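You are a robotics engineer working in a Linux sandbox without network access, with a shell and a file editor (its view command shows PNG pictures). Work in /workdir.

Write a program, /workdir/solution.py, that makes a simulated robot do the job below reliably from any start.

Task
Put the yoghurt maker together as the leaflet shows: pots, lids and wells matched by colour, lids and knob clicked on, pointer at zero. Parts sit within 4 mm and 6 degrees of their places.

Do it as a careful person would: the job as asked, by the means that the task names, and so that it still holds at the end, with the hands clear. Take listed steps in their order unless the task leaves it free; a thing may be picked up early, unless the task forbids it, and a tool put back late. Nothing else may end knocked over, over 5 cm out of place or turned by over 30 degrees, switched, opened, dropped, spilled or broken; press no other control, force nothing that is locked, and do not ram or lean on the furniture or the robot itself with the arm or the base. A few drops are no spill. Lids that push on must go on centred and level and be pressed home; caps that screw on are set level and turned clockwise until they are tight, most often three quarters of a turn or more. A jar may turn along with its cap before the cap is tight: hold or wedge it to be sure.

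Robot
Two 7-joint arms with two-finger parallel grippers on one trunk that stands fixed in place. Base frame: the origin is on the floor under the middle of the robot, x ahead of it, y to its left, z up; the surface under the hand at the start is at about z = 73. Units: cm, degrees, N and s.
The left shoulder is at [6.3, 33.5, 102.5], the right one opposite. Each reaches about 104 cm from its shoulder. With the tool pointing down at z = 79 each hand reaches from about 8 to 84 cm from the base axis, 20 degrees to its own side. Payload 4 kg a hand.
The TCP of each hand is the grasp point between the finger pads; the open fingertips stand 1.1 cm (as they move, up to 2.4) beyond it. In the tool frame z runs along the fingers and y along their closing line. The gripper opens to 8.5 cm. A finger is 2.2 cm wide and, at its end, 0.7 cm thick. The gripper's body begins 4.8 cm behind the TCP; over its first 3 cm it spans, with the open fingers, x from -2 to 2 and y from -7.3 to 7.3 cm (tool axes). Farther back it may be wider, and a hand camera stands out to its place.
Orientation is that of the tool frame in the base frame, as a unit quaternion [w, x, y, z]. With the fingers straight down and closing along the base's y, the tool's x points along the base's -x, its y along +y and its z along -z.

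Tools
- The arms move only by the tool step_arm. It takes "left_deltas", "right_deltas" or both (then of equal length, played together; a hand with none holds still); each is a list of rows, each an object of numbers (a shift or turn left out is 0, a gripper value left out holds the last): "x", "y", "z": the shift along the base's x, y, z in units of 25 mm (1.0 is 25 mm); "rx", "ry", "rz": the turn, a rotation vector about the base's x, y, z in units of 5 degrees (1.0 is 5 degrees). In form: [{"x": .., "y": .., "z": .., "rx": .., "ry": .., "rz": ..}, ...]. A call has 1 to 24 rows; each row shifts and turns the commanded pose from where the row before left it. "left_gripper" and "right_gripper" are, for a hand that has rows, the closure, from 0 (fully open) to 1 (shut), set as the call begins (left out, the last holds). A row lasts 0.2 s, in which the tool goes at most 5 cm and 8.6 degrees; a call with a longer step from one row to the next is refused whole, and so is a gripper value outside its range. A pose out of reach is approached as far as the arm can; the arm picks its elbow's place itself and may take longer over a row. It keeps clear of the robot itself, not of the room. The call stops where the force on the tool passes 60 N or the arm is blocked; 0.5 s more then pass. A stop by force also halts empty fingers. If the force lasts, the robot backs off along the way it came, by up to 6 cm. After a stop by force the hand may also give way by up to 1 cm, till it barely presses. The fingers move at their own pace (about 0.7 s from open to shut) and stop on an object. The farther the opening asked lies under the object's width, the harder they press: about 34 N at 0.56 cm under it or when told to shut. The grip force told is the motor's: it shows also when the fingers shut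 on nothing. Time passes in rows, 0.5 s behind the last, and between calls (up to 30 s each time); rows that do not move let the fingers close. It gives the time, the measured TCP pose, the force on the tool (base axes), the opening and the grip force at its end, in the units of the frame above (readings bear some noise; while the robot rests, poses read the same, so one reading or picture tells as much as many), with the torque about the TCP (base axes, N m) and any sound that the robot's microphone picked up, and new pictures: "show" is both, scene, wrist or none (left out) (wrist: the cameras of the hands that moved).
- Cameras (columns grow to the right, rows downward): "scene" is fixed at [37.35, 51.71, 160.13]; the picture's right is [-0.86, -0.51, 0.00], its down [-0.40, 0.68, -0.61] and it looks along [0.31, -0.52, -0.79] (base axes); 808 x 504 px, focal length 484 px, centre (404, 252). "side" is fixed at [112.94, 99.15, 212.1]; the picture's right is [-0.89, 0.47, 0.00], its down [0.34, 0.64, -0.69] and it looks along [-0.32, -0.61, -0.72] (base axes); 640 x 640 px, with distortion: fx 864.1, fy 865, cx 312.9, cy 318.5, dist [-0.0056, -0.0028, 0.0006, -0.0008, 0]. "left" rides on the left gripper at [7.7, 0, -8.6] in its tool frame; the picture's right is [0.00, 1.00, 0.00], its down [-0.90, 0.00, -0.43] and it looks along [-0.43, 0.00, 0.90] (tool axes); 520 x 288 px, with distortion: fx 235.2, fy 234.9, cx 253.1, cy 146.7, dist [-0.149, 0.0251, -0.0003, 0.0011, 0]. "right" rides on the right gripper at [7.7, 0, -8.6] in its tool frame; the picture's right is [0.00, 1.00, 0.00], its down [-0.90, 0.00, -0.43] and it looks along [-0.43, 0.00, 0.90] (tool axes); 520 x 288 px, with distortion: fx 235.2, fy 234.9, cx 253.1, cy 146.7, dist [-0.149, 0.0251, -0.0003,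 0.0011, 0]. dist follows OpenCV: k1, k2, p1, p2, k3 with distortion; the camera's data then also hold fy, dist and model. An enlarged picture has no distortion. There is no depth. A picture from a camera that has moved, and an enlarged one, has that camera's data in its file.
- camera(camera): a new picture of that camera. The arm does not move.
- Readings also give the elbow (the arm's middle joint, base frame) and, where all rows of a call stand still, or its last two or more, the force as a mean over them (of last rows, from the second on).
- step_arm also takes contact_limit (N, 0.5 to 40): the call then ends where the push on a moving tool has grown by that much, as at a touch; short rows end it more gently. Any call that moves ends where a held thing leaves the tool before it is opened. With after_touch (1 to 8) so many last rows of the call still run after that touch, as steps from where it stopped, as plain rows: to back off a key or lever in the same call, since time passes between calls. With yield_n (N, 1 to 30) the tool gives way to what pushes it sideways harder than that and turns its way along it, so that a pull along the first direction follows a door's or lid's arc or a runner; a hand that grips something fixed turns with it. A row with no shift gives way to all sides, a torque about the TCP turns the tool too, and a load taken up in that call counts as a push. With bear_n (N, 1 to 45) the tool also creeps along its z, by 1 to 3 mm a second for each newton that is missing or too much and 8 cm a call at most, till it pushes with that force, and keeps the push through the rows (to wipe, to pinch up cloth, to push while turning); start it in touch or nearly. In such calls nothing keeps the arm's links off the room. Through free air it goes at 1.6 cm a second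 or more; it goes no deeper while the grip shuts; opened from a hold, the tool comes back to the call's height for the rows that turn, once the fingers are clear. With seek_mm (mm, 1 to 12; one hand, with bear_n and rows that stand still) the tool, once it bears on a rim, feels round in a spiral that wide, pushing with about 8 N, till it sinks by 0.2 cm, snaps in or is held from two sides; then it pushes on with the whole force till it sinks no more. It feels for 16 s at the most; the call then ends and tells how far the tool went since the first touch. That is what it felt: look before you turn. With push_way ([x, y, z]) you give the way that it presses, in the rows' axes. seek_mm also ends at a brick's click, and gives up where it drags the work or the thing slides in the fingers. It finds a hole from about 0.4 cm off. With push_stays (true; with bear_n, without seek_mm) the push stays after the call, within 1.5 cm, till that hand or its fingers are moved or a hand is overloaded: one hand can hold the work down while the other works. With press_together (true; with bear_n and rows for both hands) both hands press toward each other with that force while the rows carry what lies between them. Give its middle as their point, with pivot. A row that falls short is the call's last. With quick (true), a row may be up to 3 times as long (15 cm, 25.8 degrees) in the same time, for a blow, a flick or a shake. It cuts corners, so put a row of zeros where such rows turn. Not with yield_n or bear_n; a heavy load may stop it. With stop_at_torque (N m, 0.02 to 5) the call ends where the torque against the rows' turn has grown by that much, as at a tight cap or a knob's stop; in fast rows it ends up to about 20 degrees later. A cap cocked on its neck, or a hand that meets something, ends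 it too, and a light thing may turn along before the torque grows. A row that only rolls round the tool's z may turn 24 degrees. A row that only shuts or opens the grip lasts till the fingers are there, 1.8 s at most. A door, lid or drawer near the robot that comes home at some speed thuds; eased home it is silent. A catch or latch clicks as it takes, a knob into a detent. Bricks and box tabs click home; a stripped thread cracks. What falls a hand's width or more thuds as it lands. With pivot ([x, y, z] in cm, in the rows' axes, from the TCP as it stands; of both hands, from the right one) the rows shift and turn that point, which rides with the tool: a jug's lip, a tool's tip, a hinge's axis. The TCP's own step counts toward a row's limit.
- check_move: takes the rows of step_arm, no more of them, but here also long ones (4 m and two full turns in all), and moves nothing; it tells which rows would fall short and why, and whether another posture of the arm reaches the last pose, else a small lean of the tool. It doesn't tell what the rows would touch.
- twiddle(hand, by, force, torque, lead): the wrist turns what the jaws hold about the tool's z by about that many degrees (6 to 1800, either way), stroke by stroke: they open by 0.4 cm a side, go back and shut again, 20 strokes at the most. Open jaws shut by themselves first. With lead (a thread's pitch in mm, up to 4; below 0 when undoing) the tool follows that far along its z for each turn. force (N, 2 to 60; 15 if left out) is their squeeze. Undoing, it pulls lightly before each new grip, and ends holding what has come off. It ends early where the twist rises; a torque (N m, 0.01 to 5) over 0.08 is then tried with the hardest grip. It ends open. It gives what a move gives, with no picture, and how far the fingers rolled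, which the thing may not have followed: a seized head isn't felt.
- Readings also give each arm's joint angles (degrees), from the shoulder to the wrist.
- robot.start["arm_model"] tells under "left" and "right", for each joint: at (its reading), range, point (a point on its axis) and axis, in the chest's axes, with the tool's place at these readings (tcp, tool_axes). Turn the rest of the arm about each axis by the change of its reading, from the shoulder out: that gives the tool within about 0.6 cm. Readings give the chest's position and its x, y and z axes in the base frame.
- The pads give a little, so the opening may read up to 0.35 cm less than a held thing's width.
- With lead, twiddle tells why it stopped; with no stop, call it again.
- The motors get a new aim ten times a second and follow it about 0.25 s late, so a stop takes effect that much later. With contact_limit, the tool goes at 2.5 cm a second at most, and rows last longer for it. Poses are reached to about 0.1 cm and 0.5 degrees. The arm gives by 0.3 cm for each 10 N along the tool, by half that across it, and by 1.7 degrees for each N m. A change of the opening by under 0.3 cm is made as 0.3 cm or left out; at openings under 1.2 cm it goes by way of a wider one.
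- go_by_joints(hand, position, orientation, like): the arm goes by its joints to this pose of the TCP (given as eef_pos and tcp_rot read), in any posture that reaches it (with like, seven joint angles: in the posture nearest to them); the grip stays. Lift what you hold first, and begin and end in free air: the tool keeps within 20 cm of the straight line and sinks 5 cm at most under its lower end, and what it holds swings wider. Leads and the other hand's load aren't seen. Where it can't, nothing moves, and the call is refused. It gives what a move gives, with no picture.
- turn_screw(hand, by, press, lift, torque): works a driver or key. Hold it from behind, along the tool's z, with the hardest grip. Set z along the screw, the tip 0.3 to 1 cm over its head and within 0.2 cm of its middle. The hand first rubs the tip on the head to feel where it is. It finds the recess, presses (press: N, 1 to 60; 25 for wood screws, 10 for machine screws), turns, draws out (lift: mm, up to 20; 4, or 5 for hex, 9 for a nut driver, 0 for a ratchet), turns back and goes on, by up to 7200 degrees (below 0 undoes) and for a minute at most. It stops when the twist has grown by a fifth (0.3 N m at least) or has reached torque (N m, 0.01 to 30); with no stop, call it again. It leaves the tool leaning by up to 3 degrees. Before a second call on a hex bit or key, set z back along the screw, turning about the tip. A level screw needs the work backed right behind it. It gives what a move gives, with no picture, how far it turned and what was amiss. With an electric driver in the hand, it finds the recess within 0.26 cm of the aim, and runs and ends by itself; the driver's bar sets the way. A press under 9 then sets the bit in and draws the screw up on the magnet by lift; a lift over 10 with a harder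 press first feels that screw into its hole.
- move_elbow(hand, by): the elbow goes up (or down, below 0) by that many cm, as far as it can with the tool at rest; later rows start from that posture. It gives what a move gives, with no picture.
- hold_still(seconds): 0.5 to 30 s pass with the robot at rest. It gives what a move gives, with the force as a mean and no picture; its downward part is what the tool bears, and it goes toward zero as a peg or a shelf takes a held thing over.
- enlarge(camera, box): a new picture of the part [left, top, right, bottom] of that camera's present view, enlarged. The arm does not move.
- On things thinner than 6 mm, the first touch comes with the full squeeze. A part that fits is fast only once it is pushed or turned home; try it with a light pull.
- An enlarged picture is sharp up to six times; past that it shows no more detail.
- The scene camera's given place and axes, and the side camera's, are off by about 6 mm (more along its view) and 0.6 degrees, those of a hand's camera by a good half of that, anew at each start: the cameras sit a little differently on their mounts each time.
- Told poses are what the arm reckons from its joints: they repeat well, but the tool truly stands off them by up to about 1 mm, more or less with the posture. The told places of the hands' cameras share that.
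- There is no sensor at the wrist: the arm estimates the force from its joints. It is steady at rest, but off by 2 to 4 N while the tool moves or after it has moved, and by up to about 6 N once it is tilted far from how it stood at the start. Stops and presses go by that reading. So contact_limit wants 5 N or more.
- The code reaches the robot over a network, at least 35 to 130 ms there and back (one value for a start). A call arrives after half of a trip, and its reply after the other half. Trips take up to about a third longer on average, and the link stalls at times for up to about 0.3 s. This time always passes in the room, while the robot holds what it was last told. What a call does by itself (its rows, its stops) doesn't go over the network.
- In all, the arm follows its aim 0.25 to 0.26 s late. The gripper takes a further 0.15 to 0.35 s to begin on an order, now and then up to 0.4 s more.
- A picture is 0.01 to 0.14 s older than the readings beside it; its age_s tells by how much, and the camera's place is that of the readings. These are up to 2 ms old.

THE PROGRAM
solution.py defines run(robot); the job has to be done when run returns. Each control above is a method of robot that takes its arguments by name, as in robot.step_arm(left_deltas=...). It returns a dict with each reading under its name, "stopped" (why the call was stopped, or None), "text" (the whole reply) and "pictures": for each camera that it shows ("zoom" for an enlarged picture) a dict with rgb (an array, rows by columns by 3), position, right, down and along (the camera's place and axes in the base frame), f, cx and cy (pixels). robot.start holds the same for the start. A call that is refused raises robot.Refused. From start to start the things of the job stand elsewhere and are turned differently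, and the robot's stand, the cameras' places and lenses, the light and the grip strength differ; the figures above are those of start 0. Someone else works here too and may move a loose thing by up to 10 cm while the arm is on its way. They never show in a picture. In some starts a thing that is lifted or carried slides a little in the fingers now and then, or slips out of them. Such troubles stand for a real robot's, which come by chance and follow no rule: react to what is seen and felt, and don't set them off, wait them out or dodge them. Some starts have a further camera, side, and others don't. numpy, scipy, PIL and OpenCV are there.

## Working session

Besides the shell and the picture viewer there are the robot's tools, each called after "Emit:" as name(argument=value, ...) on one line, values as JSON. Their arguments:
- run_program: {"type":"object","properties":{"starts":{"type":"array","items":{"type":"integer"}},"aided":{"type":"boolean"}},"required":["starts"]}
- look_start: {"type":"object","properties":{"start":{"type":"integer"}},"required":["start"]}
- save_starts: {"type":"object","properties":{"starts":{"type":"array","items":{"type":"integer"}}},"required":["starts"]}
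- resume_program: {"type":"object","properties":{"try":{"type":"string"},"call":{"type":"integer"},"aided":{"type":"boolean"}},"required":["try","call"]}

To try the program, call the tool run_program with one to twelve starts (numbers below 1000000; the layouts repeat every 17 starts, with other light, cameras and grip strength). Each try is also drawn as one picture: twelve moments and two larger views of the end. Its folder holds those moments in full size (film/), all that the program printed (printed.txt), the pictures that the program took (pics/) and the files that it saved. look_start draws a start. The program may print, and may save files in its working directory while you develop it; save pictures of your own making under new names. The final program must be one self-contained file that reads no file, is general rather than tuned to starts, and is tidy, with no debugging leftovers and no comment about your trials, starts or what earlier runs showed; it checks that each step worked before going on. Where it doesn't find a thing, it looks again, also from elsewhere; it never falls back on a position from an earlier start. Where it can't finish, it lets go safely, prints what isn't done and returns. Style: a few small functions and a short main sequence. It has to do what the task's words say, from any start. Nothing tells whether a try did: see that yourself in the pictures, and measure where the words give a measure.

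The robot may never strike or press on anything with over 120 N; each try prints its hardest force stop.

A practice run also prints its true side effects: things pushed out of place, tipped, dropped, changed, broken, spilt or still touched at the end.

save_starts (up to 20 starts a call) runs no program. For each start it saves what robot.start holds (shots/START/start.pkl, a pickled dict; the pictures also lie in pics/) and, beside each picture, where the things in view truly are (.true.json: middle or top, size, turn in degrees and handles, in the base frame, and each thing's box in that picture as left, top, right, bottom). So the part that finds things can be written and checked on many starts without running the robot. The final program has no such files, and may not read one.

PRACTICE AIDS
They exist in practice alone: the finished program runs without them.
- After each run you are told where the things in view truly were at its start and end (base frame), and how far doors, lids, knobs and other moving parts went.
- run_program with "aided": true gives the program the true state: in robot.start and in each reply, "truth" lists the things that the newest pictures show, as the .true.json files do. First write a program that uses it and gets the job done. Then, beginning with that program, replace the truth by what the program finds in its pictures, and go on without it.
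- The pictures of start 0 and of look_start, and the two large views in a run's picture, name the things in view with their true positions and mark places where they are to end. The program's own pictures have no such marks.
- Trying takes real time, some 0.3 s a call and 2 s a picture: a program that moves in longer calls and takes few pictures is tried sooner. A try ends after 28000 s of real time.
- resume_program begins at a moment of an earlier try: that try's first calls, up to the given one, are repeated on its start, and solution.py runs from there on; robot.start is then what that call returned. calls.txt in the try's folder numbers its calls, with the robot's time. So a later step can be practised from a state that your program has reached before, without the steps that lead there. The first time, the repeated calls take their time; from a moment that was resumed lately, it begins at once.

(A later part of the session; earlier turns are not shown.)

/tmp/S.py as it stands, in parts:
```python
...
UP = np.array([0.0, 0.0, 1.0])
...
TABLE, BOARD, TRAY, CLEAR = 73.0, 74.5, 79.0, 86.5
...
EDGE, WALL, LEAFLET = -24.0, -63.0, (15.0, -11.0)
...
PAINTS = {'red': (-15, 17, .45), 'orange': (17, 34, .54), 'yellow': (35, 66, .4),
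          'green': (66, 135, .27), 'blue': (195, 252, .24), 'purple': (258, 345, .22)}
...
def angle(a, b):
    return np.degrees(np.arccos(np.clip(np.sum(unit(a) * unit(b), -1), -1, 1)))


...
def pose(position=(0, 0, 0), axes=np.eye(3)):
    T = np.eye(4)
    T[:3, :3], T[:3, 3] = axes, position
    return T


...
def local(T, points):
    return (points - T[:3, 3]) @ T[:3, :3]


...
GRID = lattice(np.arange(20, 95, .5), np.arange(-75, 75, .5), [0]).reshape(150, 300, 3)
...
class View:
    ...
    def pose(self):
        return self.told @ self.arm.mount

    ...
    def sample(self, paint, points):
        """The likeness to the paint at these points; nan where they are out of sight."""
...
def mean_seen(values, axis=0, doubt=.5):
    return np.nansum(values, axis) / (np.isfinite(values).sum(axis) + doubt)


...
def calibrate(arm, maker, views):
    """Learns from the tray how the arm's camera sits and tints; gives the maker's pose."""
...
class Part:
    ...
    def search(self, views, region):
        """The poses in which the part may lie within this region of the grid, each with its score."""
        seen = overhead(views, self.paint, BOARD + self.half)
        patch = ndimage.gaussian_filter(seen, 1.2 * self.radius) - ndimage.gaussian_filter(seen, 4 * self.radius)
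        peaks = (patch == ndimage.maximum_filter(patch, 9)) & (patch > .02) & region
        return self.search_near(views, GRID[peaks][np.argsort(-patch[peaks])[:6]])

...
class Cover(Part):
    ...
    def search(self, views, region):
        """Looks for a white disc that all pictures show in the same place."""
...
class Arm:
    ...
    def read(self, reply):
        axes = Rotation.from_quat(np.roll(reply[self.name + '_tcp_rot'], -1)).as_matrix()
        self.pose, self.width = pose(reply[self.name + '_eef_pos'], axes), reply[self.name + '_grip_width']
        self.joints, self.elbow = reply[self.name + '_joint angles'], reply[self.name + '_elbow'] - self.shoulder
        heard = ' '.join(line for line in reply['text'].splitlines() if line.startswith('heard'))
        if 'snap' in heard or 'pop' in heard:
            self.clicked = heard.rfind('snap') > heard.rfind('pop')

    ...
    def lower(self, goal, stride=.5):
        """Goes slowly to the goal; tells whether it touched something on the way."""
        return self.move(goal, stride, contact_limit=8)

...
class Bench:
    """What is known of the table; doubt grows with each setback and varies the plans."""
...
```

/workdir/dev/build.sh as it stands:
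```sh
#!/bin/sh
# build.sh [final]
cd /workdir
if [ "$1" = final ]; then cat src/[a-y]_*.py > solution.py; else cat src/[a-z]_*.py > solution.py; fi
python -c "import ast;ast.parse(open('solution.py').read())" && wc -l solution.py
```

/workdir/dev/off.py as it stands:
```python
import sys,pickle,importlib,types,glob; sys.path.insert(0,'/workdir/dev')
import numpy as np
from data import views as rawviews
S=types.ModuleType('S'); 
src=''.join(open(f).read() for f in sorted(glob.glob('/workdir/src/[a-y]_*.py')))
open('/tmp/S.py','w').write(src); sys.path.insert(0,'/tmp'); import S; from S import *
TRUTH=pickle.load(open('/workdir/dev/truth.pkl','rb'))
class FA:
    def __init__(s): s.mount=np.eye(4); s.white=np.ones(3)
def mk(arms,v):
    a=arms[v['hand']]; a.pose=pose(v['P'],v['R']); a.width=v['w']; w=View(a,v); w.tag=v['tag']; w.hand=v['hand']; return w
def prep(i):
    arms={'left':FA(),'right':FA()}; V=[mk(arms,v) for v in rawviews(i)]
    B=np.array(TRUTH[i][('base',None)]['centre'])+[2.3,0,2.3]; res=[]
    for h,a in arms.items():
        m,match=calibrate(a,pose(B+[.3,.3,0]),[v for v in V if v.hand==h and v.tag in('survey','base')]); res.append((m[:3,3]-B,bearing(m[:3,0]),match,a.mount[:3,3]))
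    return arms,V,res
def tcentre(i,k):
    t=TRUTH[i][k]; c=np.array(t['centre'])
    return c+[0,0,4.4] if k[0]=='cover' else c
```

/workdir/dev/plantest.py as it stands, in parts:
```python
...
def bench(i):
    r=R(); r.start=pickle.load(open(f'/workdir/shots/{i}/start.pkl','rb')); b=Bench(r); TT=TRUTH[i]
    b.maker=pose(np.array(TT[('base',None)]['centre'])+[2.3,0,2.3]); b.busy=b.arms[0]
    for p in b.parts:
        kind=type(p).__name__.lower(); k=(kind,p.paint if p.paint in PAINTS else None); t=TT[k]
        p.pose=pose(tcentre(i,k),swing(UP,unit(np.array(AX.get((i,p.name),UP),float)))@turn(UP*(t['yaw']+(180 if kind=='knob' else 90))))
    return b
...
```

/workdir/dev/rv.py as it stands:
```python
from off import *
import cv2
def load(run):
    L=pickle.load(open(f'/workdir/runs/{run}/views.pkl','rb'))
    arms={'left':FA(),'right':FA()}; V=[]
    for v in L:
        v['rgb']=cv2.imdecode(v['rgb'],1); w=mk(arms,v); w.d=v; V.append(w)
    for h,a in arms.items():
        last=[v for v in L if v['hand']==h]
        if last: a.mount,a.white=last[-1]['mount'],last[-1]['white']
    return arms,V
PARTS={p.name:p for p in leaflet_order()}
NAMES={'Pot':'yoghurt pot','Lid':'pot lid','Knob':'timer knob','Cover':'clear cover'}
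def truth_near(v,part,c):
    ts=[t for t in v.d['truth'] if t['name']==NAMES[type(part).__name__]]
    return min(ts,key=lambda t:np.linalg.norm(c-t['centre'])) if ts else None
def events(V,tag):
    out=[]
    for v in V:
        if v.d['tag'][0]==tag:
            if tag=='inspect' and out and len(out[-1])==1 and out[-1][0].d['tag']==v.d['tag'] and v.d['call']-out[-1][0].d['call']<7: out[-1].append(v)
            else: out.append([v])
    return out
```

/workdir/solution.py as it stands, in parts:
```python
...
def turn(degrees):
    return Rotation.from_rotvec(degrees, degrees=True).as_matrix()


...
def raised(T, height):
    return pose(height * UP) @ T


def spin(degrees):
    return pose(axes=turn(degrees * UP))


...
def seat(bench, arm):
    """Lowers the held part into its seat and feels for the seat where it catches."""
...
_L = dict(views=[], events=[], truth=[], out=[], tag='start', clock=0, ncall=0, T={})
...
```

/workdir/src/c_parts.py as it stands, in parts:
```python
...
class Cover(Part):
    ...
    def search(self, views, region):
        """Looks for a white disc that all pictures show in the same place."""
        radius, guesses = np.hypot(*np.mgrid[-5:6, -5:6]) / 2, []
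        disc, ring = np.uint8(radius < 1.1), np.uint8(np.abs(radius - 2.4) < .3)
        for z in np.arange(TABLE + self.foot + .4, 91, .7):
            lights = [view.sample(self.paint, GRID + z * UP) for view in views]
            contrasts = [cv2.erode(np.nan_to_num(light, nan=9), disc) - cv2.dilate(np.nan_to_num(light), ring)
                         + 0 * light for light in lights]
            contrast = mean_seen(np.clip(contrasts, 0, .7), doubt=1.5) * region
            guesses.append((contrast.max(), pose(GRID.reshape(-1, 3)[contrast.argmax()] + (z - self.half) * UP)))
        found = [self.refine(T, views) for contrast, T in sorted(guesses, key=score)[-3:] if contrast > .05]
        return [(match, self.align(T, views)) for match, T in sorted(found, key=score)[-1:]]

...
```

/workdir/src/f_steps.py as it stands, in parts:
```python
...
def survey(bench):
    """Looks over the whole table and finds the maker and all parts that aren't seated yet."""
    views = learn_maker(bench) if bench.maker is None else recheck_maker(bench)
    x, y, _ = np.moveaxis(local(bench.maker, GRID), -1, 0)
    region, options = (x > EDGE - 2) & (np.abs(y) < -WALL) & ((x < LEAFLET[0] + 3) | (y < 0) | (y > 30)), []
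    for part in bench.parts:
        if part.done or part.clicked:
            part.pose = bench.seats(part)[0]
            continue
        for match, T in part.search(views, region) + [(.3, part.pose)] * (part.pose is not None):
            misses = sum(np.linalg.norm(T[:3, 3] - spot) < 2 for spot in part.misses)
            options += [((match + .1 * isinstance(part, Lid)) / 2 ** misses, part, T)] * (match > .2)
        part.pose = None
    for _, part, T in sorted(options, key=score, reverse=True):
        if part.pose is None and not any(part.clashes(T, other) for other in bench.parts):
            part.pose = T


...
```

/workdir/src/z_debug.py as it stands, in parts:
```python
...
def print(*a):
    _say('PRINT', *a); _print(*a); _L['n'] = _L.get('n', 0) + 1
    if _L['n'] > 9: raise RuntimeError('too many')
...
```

```bash
cd /workdir; python - <<'EOF'
def sub(path, old, new, count=1):
    s = open(path).read()
    assert s.count(old) >= 1, (path, old)
    open(path, 'w').write(s.replace(old, new, count))
sub('src/f_steps.py', '''        for match, T in part.search(views, region) + [(.3, part.pose)] * (part.pose is not None):
            misses = sum(np.linalg.norm(T[:3, 3] - spot) < 2 for spot in part.misses)
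            options += [((match + .1 * isinstance(part, Lid)) / 2 ** misses, part, T)] * (match > .2)
        part.pose = None
''', '''        for match, T in [*part.search(views, region), (.3, part.pose)]:
            if match > .2 and T is not None:
                misses = sum(np.linalg.norm(T[:3, 3] - spot) < 2 for spot in part.misses)
                options.append(((match + .1 * isinstance(part, Lid)) / 2 ** misses, part, T))
        part.pose = None
''')
EOF
cat > dev/survtest2.py <<'EOF'
from rv import *
import sys,glob
from multiprocessing import Pool
class R: pass
def one(d):
    run=d.split('/')[-1]; arms,V=load(run); i=int(run.split('start')[1])%17
    views=[v for v in V if v.d['tag'][0]=='learn_maker' and v.d['target'] is None]
    r=R(); r.start=pickle.load(open(f'/workdir/shots/{i}/start.pkl','rb')); b=Bench(r)
    B=np.array(TRUTH[i][('base',None)]['centre'])+[2.3,0,2.3]; b.maker=pose(B)
    S.recheck_maker=lambda b:views; found={}
    for p in b.parts:
        def f(v,reg,p=p): found[p]=type(p).search(p,v,reg); return found[p]
        p.search=f
    survey(b); row=[]
    for p in b.parts:
        kind=type(p).__name__.lower(); t=TRUTH[i][(kind,p.paint if p.paint in PAINTS else None)]; c=np.array(t['centre'])+(4.4*UP if kind=='cover' else 0)
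        good=max([m for m,T in found[p] if np.linalg.norm(T[:3,3]-c)<2],default=0)
        if p.pose is None: row.append(f'{p.name} NONE good {good:.2f}'); continue
        e=np.linalg.norm(p.pose[:3,3]-c); m=[m for m,T in found[p] if T is p.pose][0]
        if e>.6 or good<.33 or abs(angle(p.pose[:3,2],UP)-t['tilt'])>20: row.append(f"{p.name} err {e:.1f} m {m:.2f} good {good:.2f} tilt {angle(p.pose[:3,2],UP):.0f}/{t['tilt']} at {local(b.maker,p.pose[:3,3]).round(0)}")
    print(run,'L',i,'; '.join(row),flush=True)
if __name__=='__main__': Pool(2).map(one,[d for a in sys.argv[1:] for d in sorted(glob.glob(f'/workdir/runs/{a}*'))],1)
EOF
cd dev; OMP_NUM_THREADS=1 python survtest2.py 021 015; grep -h learn_maker ../runs/021*/log.txt
```

```text
021_start34 L 0 green pot err 0.8 m 0.56 good 0.56 tilt 1/0 at [ 19. -22.  -3.]; purple pot err 1.0 m 0.46 good 0.46 tilt 2/0 at [ 12. -37.  -2.]
021_start37 L 3 green pot err 0.6 m 0.39 good 0.39 tilt 5/0 at [  7. -20.  -1.]; yellow pot err 1.0 m 0.45 good 0.45 tilt 7/0 at [ -4. -41.  -2.]; red pot err 0.9 m 0.40 good 0.40 tilt 2/0 at [  7. -29.  -2.]; green lid err 1.0 m 0.51 good 0.51 tilt 16/0 at [-17. -29.  -4.]; yellow lid err 1.1 m 0.59 good 0.59 tilt 24/0 at [-15. -19.  -4.]; red lid err 0.7 m 0.50 good 0.50 tilt 0/0 at [-9. 20. -3.]; purple pot err 0.8 m 0.42 good 0.42 tilt 7/0 at [  7. -40.  -2.]; orange pot err 1.2 m 0.36 good 0.36 tilt 9/0 at [ -3. -29.  -2.]; blue pot err 0.7 m 0.37 good 0.37 tilt 1/0 at [ -2. -20.  -1.]; orange lid err 2.3 m 0.43 good 0.00 tilt 2/0 at [ 8. 20. -6.]; blue lid err 0.6 m 0.51 good 0.51 tilt 2/0 at [-1. 20. -4.]; knob err 0.6 m 0.40 good 0.40 tilt 85/0 at [-19.   5.  -3.]
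021_start38 L 4 yellow pot err 0.8 m 0.46 good 0.46 tilt 11/0 at [ -2. -39.  -1.]; red pot err 0.7 m 0.41 good 0.41 tilt 1/0 at [ 11. -30.  -1.]; green lid err 0.9 m 0.49 good 0.49 tilt 2/0 at [-13. -31.  -3.]; yellow lid err 0.8 m 0.67 good 0.67 tilt 3/0 at [-17. -19.  -3.]; red lid err 1.0 m 0.55 good 0.55 tilt 4/0 at [-14.  21.  -3.]; orange pot err 1.0 m 0.54 good 0.54 tilt 2/0 at [  0. -29.  -0.]; blue pot err 1.0 m 0.31 good 0.31 tilt 8/0 at [  2. -19.  -0.]; purple lid err 0.8 m 0.57 good 0.57 tilt 5/0 at [-11. -40.  -3.]; orange lid err 0.9 m 0.70 good 0.70 tilt 1/0 at [11. 20. -3.]; blue lid err 0.9 m 0.62 good 0.62 tilt 1/0 at [-0. 19. -3.]; knob err 0.8 m 0.45 good 0.45 tilt 54/42 at [-21.   8.  -4.]
021_start41 L 7 yellow pot err 0.9 m 0.31 good 0.31 tilt 10/0 at [ -2. -36.  -1.]; green lid err 0.6 m 0.38 good 0.38 tilt 2/0 at [-12. -28.  -3.]; purple pot err 0.5 m 0.32 good 0.32 tilt 1/0 at [  9. -41.  -1.]; blue pot err 0.8 m 0.40 good 0.40 tilt 4/0 at [ -3. -20.  -0.]; purple lid err 0.5 m 0.27 good 0.27 tilt 26/0 at [-11. -42.  -4.]
021_start42 L 8 yellow pot err 0.8 m 0.44 good 0.44 tilt 7/0 at [  6. -39.  -1.]; green lid err 0.6 m 0.68 good 0.68 tilt 0/0 at [-12. -28.  -3.]; orange pot err 0.7 m 0.52 good 0.52 tilt 2/0 at [ -4. -33.  -0.]; blue pot err 0.9 m 0.47 good 0.47 tilt 3/0 at [  1. -23.  -0.]; purple lid err 0.7 m 0.66 good 0.66 tilt 1/0 at [-10. -42.  -3.]; orange lid err 0.6 m 0.73 good 0.73 tilt 2/0 at [ 9. 24. -3.]; blue lid err 0.7 m 0.70 good 0.70 tilt 1/0 at [-0. 19. -3.]; cover err 0.7 m 0.76 good 0.76 tilt 1/0 at [-7. 41.  6.]
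021_start44 L 10 green pot err 0.8 m 0.33 good 0.33 tilt 8/0 at [  9. -18.  -0.]; yellow pot err 1.0 m 0.48 good 0.48 tilt 5/0 at [ -1. -37.  -0.]; green lid err 0.7 m 0.53 good 0.53 tilt 2/0 at [-11. -29.  -3.]; yellow lid err 0.8 m 0.72 good 0.72 tilt 2/0 at [-11. -20.  -3.]; red lid err 1.0 m 0.51 good 0.51 tilt 14/0 at [-12.  21.  -3.]; orange pot err 1.0 m 0.49 good 0.49 tilt 4/0 at [ -0. -29.  -0.]; blue pot err 1.3 m 0.39 good 0.39 tilt 13/0 at [ -2. -21.   0.]; orange lid err 0.7 m 0.63 good 0.63 tilt 3/0 at [10. 22. -3.]; blue lid err 0.8 m 0.69 good 0.69 tilt 1/0 at [-0. 21. -3.]; cover err 0.8 m 0.64 good 0.64 tilt 0/0 at [-1. 43.  6.]
021_start46 L 12 red pot err 0.7 m 0.40 good 0.40 tilt 1/0 at [ 18. -28.  -3.]; purple pot err 0.7 m 0.50 good 0.50 tilt 1/0 at [ 11. -37.  -2.]; orange pot err 0.6 m 0.48 good 0.48 tilt 6/0 at [ -2. -28.  -1.]; knob err 0.4 m 0.33 good 0.33 tilt 5/0 at [-19.   5.  -4.]
021_start47 L 13 green pot err 0.5 m 0.28 good 0.28 tilt 21/20 at [ 16. -14.  -2.]; yellow pot err 1.0 m 0.41 good 0.41 tilt 4/0 at [ -3. -37.  -2.]; red pot err 0.3 m 0.32 good 0.32 tilt 4/0 at [ 12. -25.  -1.]; green lid err 1.2 m 0.42 good 0.42 tilt 7/0 at [-13. -28.  -4.]; yellow lid err 1.1 m 0.46 good 0.46 tilt 2/0 at [-13. -20.  -4.]; purple pot err 0.9 m 0.34 good 0.34 tilt 9/0 at [  7. -39.  -1.]; orange pot err 0.3 m 0.24 good 0.24 tilt 8/0 at [ -1. -27.  -1.]; blue pot err 0.5 m 0.25 good 0.25 tilt 9/0 at [ -2. -20.  -1.]; purple lid err 1.0 m 0.45 good 0.45 tilt 24/0 at [-13. -37.  -4.]; knob err 1.5 m 0.31 good 0.31 tilt 18/90 at [-23.  10.  -5.]
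021_start48 L 14 yellow pot err 0.6 m 0.51 good 0.51 tilt 11/0 at [  3. -37.  -1.]; purple pot err 1.0 m 0.36 good 0.36 tilt 1/0 at [ 13. -37.  -2.]; orange lid err 0.8 m 0.65 good 0.65 tilt 2/0 at [ 9. 19. -4.]
015_start17 L 0 
015_start21 L 4 
015_start25 L 8 
015_start27 L 10 blue pot err 0.6 m 0.45 good 0.45 tilt 8/0 at [ -2. -21.  -1.]
015_start30 L 13 
[ 46    70] learn_maker  maker [68.52, -9.56, 79.0] yaw 0.02 mounts [[-0.03, -0.27, -0.08], [0.03, 0.12, -0.51]] best 0.00 cpu 3.4
[ 45    69] learn_maker  maker [53.45, 5.59, 79.0] yaw 0.02 mounts [[-0.06, -0.05, -1.33], [0.38, -0.2, 0.25]] best 0.00 cpu 3.2
[ 46    71] learn_maker  maker [63.51, 5.5, 79.0] yaw -0.01 mounts [[0.01, -0.17, 0.66], [0.01, -0.19, 0.38]] best 0.00 cpu 3.3
[ 46    69] learn_maker  maker [58.54, 5.61, 79.0] yaw -0.01 mounts [[0.09, 0.02, -0.55], [0.08, -0.1, 0.07]] best 0.00 cpu 3.4
[ 46    68] learn_maker  maker [58.4, 5.53, 79.0] yaw -0.05 mounts [[-0.0, 0.05, 0.53], [0.1, -0.06, 0.7]] best 0.00 cpu 3.5
[ 48    73] learn_maker  maker [68.52, 10.48, 79.0] yaw 0.07 mounts [[0.01, 0.22, 0.32], [-0.09, 0.1, 0.84]] best 0.00 cpu 3.1
[ 45    67] learn_maker  maker [63.48, -4.39, 79.0] yaw -0.01 mounts [[-0.04, -0.46, -0.23], [-0.07, -0.16, -0.31]] best 0.00 cpu 3.4
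[ 45    68] learn_maker  maker [58.37, 5.6, 79.0] yaw -0.00 mounts [[0.03, -0.01, -0.85], [-0.15, 0.16, 0.17]] best 0.00 cpu 3.5
[ 45    71] learn_maker  maker [63.68, 5.63, 79.0] yaw -0.00 mounts [[-0.04, 0.27, -0.66], [-0.25, -0.02, 0.15]] best 0.00 cpu 3.1
```

```bash
cd /workdir/dev; python - <<'EOF'
s=open('survtest2.py').read()
s=s.replace("    S.recheck_maker=","""    for h,a in arms.items():
        a.mount,a.white=np.eye(4),np.ones(3); calibrate(a,pose(B),[v for v in V if v.hand==h and v.d['tag'][0]=='learn_maker'])
    S.recheck_maker=""")
open('survtest2.py','w').write(s)
EOF
OMP_NUM_THREADS=1 python survtest2.py 021; cd ..; dev/build.sh
```

```text
021_start34 L 0 
021_start37 L 3 
021_start38 L 4 blue pot err 0.7 m 0.43 good 0.43 tilt 4/0 at [  2. -19.  -1.]
021_start41 L 7 yellow pot err 0.8 m 0.36 good 0.36 tilt 12/0 at [ -2. -36.  -1.]
021_start42 L 8 
021_start44 L 10 blue pot err 0.8 m 0.41 good 0.41 tilt 14/0 at [ -2. -21.  -1.]; cover err 18.2 m 0.23 good 0.00 tilt 2/0 at [ 2. 25.  8.]
021_start46 L 12 orange pot err 0.7 m 0.47 good 0.47 tilt 7/0 at [ -2. -28.  -1.]
021_start47 L 13 purple pot err 0.6 m 0.44 good 0.44 tilt 6/0 at [  7. -39.  -1.]; blue pot err 0.7 m 0.43 good 0.43 tilt 7/0 at [ -2. -20.  -1.]
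021_start48 L 14 yellow pot err 0.8 m 0.46 good 0.46 tilt 13/0 at [  3. -36.  -1.]
1135 solution.py
```

```bash
cd /workdir/dev; cat mont.py; cat > /tmp/t.py <<'EOF'
import sys; sys.path.insert(0,'/workdir/dev')
from rv import *
arms,V=load('021_start44'); i=10
views=[v for v in V if v.d['tag'][0]=='learn_maker' and v.d['target'] is None]
B=np.array(TRUTH[i][('base',None)]['centre'])+[2.3,0,2.3]
for h,a in arms.items():
    a.mount,a.white=np.eye(4),np.ones(3); calibrate(a,pose(B),[v for v in V if v.hand==h and v.d['tag'][0]=='learn_maker']); print(a.white)
p=PARTS['cover']; c=tcentre(i,('cover',None))
radius=np.hypot(*np.mgrid[-5:6, -5:6]) / 2
disc, ring = np.uint8(radius < 1.1), np.uint8(np.abs(radius - 2.4) < .3)
x,y,_=np.moveaxis(local(pose(B),GRID),-1,0); region=(x>EDGE-2)&(np.abs(y)<-WALL)&((x<LEAFLET[0]+3)|(y<0)|(y>30))
near=np.linalg.norm((GRID-c)[...,:2],axis=-1)<1.5
for z in np.arange(TABLE + p.foot + .4, 91, .7):
    lights = [view.sample(p.paint, GRID + z * UP) for view in views]
    contrasts = np.array([cv2.erode(np.nan_to_num(light, nan=9), disc) - cv2.dilate(np.nan_to_num(light), ring)+ 0 * light for light in lights])
    contrast = mean_seen(np.clip(contrasts, 0, .7), doubt=1.5) * region
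    k=(contrast*near).argmax(); k2=contrast.argmax()
    print(round(z,1),contrast.max().round(2),GRID.reshape(-1,3)[k2][:2],contrasts.reshape(12,-1)[6:,k2].round(1),(contrast*near).max().round(2),contrasts.reshape(12,-1)[6:,k].round(1))
ims=[v.picture['rgb'] for v in views[6:]]
cv2.imwrite('/tmp/m.png',np.vstack([np.hstack(ims[:3]),np.hstack(ims[3:])])[...,::-1])
EOF
OMP_NUM_THREADS=1 python /tmp/t.py
```

```text
import sys
from PIL import Image, ImageDraw
def mont(fs,cols=2,w=780,out='/tmp/m.png'):
    ims=[Image.open(f).convert('RGB') if isinstance(f,str) else Image.fromarray(f) for f in fs]
    ims=[im.resize((w,int(im.height*w/im.width)),Image.LANCZOS) for im in ims]
    h=max(im.height for im in ims); rows=(len(ims)+cols-1)//cols
    W=Image.new('RGB',(w*cols,h*rows))
    for j,im in enumerate(ims):
        if isinstance(fs[j],str): ImageDraw.Draw(im).text((3,3),'/'.join(fs[j].split('/')[-3:]),fill=(255,0,255))
        W.paste(im,((j%cols)*w,(j//cols)*h))
    W.save(out)
if __name__=='__main__': mont(sys.argv[3:],int(sys.argv[1]),int(sys.argv[2]))
[1.07750473 1.         0.92350746]
[1.07913669 0.99704579 0.92435424]
83.0 0.2 [71.5 41. ] [ nan -2.8 -0.8  0.4  nan  nan] 0.04 [ nan  0.1 -2.   nan  nan  nan]
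83.7 0.19 [67. 54.] [nan 0.1 0.6 nan nan nan] 0.19 [nan 0.1 0.6 nan nan nan]
84.4 0.22 [67.5 53.5] [nan 0.1 0.8 nan nan nan] 0.22 [nan 0.1 0.8 nan nan nan]
85.1 0.19 [67.  52.5] [ nan -0.6  0.7  nan  nan  nan] 0.19 [ nan -0.6  0.7  nan  nan  nan]
85.8 0.22 [71.  37.5] [ nan -0.5 -1.   0.5  nan  nan] 0.2 [ nan -1.8  0.7  nan  nan  nan]
86.5 0.23 [71.  36.5] [ nan -0.4 -0.9  0.6  nan  nan] 0.03 [ nan  0.1 -1.4  nan  nan  nan]
87.2 0.22 [70.5 35.5] [ nan -0.7 -0.9  0.6  nan  nan] 0.03 [ nan  0.1 -1.4  nan  nan  nan]
87.9 0.25 [70.5 34.5] [ nan -0.8 -0.7  0.9  nan  nan] 0.01 [ nan  0.  -1.5  nan  nan  nan]
88.6 0.19 [70.5 33.5] [ nan -0.6 -0.7  0.8  nan  nan] 0.0 [nan nan nan nan nan nan]
89.3 0.21 [70.5 33. ] [ nan -0.5 -0.6  0.5  nan  nan] 0.0 [nan nan nan nan nan nan]
90.0 0.23 [70. 32.] [ nan -1.4 -0.3  0.6  nan  nan] 0.0 [nan nan nan nan nan nan]
90.7 0.22 [70. 31.] [ nan -2.3 -0.2  0.9  nan  nan] 0.0 [nan nan nan nan nan nan]
```

View /tmp/m.png

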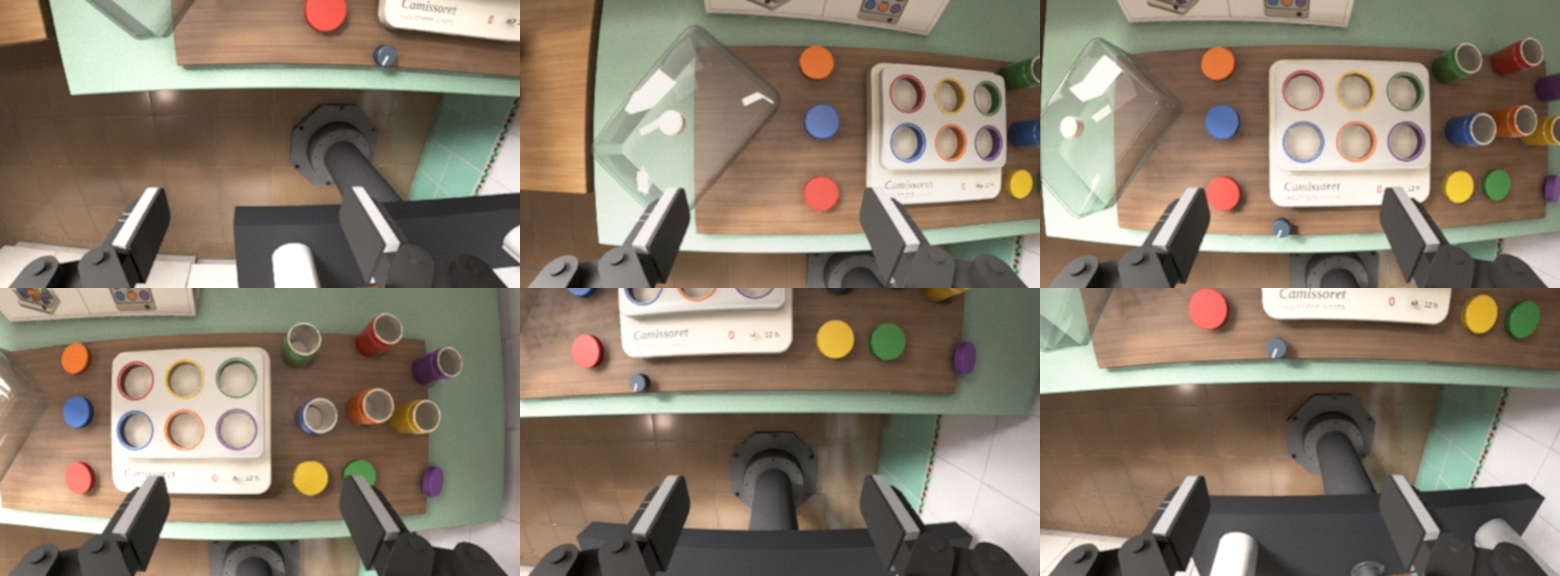

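```bash
cd /workdir; sed -i 's/for contrast, T in sorted(guesses, key=score)\[-3:\] if contrast > .05\]/for contrast, T in guesses if contrast > .05]/' src/c_parts.py; grep -n "for contrast, T in" src/c_parts.py; cd dev;  OMP_NUM_THREADS=1 python survtest2.py 021 015 | grep -E "cover|knob"; cd ..; dev/build.sh
```

```text
211:        found = [self.refine(T, views) for contrast, T in guesses if contrast > .05]
1135 solution.py
```

```bash
cd /workdir; cat > dev/mock.py <<'EOF'
# logic-only smoke test of the built solution.py: kinematic robot, stubbed seeing, random troubles
import sys,os,pickle,numpy as np; sys.path.insert(0,'/workdir/dev'); sys.path.insert(0,'/workdir'); os.chdir('/tmp')
import solution as S; from solution import *
from builtins import print
import plantest
class Rob:
    class Refused(Exception): pass
    def __init__(s,i,seed):
        s.start=pickle.load(open(f'/workdir/shots/{i}/start.pkl','rb')); s.r={k:v for k,v in s.start.items() if k!='pictures'}; s.r.update(stopped=None,text=''); s.rng=np.random.default_rng(seed)
        t=plantest.bench(i); s.maker=t.maker; s.true={p.name:p.pose for p in t.parts}; s.P={p.name:p for p in t.parts}; s.held=None; s.snapped=set()
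    def T(s,h): return pose(s.r[h+'_eef_pos'],Rotation.from_quat(np.roll(s.r[h+'_tcp_rot'],-1)).as_matrix())
    def step_arm(s,contact_limit=None,bear_n=None,**k):
        h='left' if 'left_deltas' in k else 'right'; T=s.T(h); s.r.update(stopped=None,text='')
        near=min(s.true,key=lambda n:np.linalg.norm(s.true[n][:3,3]-T[:3,3]-1.5*T[:3,2])); p=s.P[near]
        if h+'_gripper' in k:
            w=8.5*(1-k[h+'_gripper']); s.held=None
            if w==0 and np.linalg.norm(local(T,s.true[near][:3,3]))<4: w=2*p.radius; s.held=(h,near,np.linalg.inv(T)@s.true[near])
            s.r[h+'_grip_width']=w
        assert 1<=len(k[h+'_deltas'])<=24
        for row in k[h+'_deltas']:
            d=np.array([row.get(a,0) for a in ('x','y','z','rx','ry','rz')]); assert np.linalg.norm(d[:3])<=2 and np.linalg.norm(d[3:])<=1.72
            T=pose(T[:3,3]+2.5*d[:3],turn(5*d[3:])@T[:3,:3])
            if s.held and s.held[0]==h:
                n=s.held[1]; X=s.true[n]=T@s.held[2]; seat=s.maker@s.P[n].seat
                floor=seat[2,3] if np.linalg.norm((X-seat)[:2,3])<2 else -9
                if X[2,3]<floor and contact_limit:
                    T=raised(T,floor-X[2,3]); s.true[n]=T@s.held[2]; s.r['stopped']='touch'
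                    if n=='knob' and s.rng.uniform()<.7: s.true[n]=s.true[n]@spin(s.rng.uniform(-70,70)); s.held=(h,n,np.linalg.inv(T)@s.true[n])
                    break
            elif contact_limit and s.r[h+'_grip_width']==0 and T[2,3]<s.true[near][2,3]+p.half+2.4: s.r['stopped']='touch'; break
        if bear_n and bear_n>20 and s.rng.uniform()<.5: s.r['text']='heard: a snap'
        s.r[h+'_eef_pos']=T[:3,3].tolist(); s.r[h+'_tcp_rot']=np.roll(Rotation.from_matrix(T[:3,:3]).as_quat(),1).tolist()
        s.r[h+'_joint angles']=[0,15,0,90,0,-5 if s.rng.uniform()<.3 else 75,0]
        return dict(s.r,clock=0)
    def move_elbow(s,**k): return dict(s.r)
    def go_by_joints(s,hand,position,orientation,like): s.r[hand+'_eef_pos'],s.r[hand+'_tcp_rot']=position,orientation; return dict(s.r)
    def camera(s,camera): return dict(pictures=s.start['pictures'])
    def enlarge(s,camera,box): return dict(pictures=dict(zoom=s.start['pictures'][camera]))
for seed in range(int(sys.argv[1]),int(sys.argv[2])):
    rob=Rob(seed%17,seed); ok=lambda:.6 if rob.rng.uniform()>.04 else .1
    S.find_maker=lambda v:rob.maker; S.calibrate=lambda a,m,v:m
    for c in (Part,Pot,Knob,Cover):
        c.search=lambda p,v,r:[(np.float64(ok()),rob.true[p.name])]; c.measure=lambda p,v:(ok(),rob.true[p.name]); c.fit_edges=lambda p,T,v,b:(ok(),T)
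    if hasattr(S,'_L'): S._L.update(n=0,out=[],views=[])
    print('==',seed); S.run(rob)
    if hasattr(S,'_L'): print({k:sum(f'] {k}' in l for l in S._L['out']) for k in ('dial','press_home','set_aside')})
EOF
OMP_NUM_THREADS=1 python dev/mock.py 0 5 2>&1 | tail -40
```

```text
{'dial': 1, 'press_home': 4, 'set_aside': 0}
== 2
green lid: it is not where it was; looking again
The yoghurt maker is put together.
{'dial': 1, 'press_home': 2, 'set_aside': 0}
== 3
purple pot: it has moved; looking again
purple pot: it has moved; looking again
blue pot: it has moved; looking again
The yoghurt maker is put together.
{'dial': 1, 'press_home': 4, 'set_aside': 0}
== 4
knob: the fingers find no room around it; looking again
knob: the fingers find no room around it; looking again
knob: the fingers find no room around it; looking again
knob: the fingers find no room around it; looking again
knob: the fingers find no room around it; looking again
knob: the fingers find no room around it; looking again
knob: the fingers find no room around it; looking again
knob: the fingers find no room around it; looking again
knob: the fingers find no room around it; looking again
knob: the fingers find no room around it; looking again
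nd it')
solution.Setback: the fingers find no room around it

During handling of the above exception, another exception occurred:

Traceback (most recent call last):
  File "/workdir/solution.py", line 1129, in run
    try: _run(_Robot(robot))
         ~~~~^^^^^^^^^^^^^^^
  File "/workdir/solution.py", line 1032, in run
    print(f'{part.name}: {reason}; looking again')
    ~~~~~^^^^^^^^^^^^^^^^^^^^^^^^^^^^^^^^^^^^^^^^^
  File "/workdir/solution.py", line 1050, in print
    if _L['n'] > 9: raise RuntimeError('too many')
                    ^^^^^^^^^^^^^^^^^^^^^^^^^^^^^^
RuntimeError: too many

{'dial': 0, 'press_home': 5, 'set_aside': 1}
```

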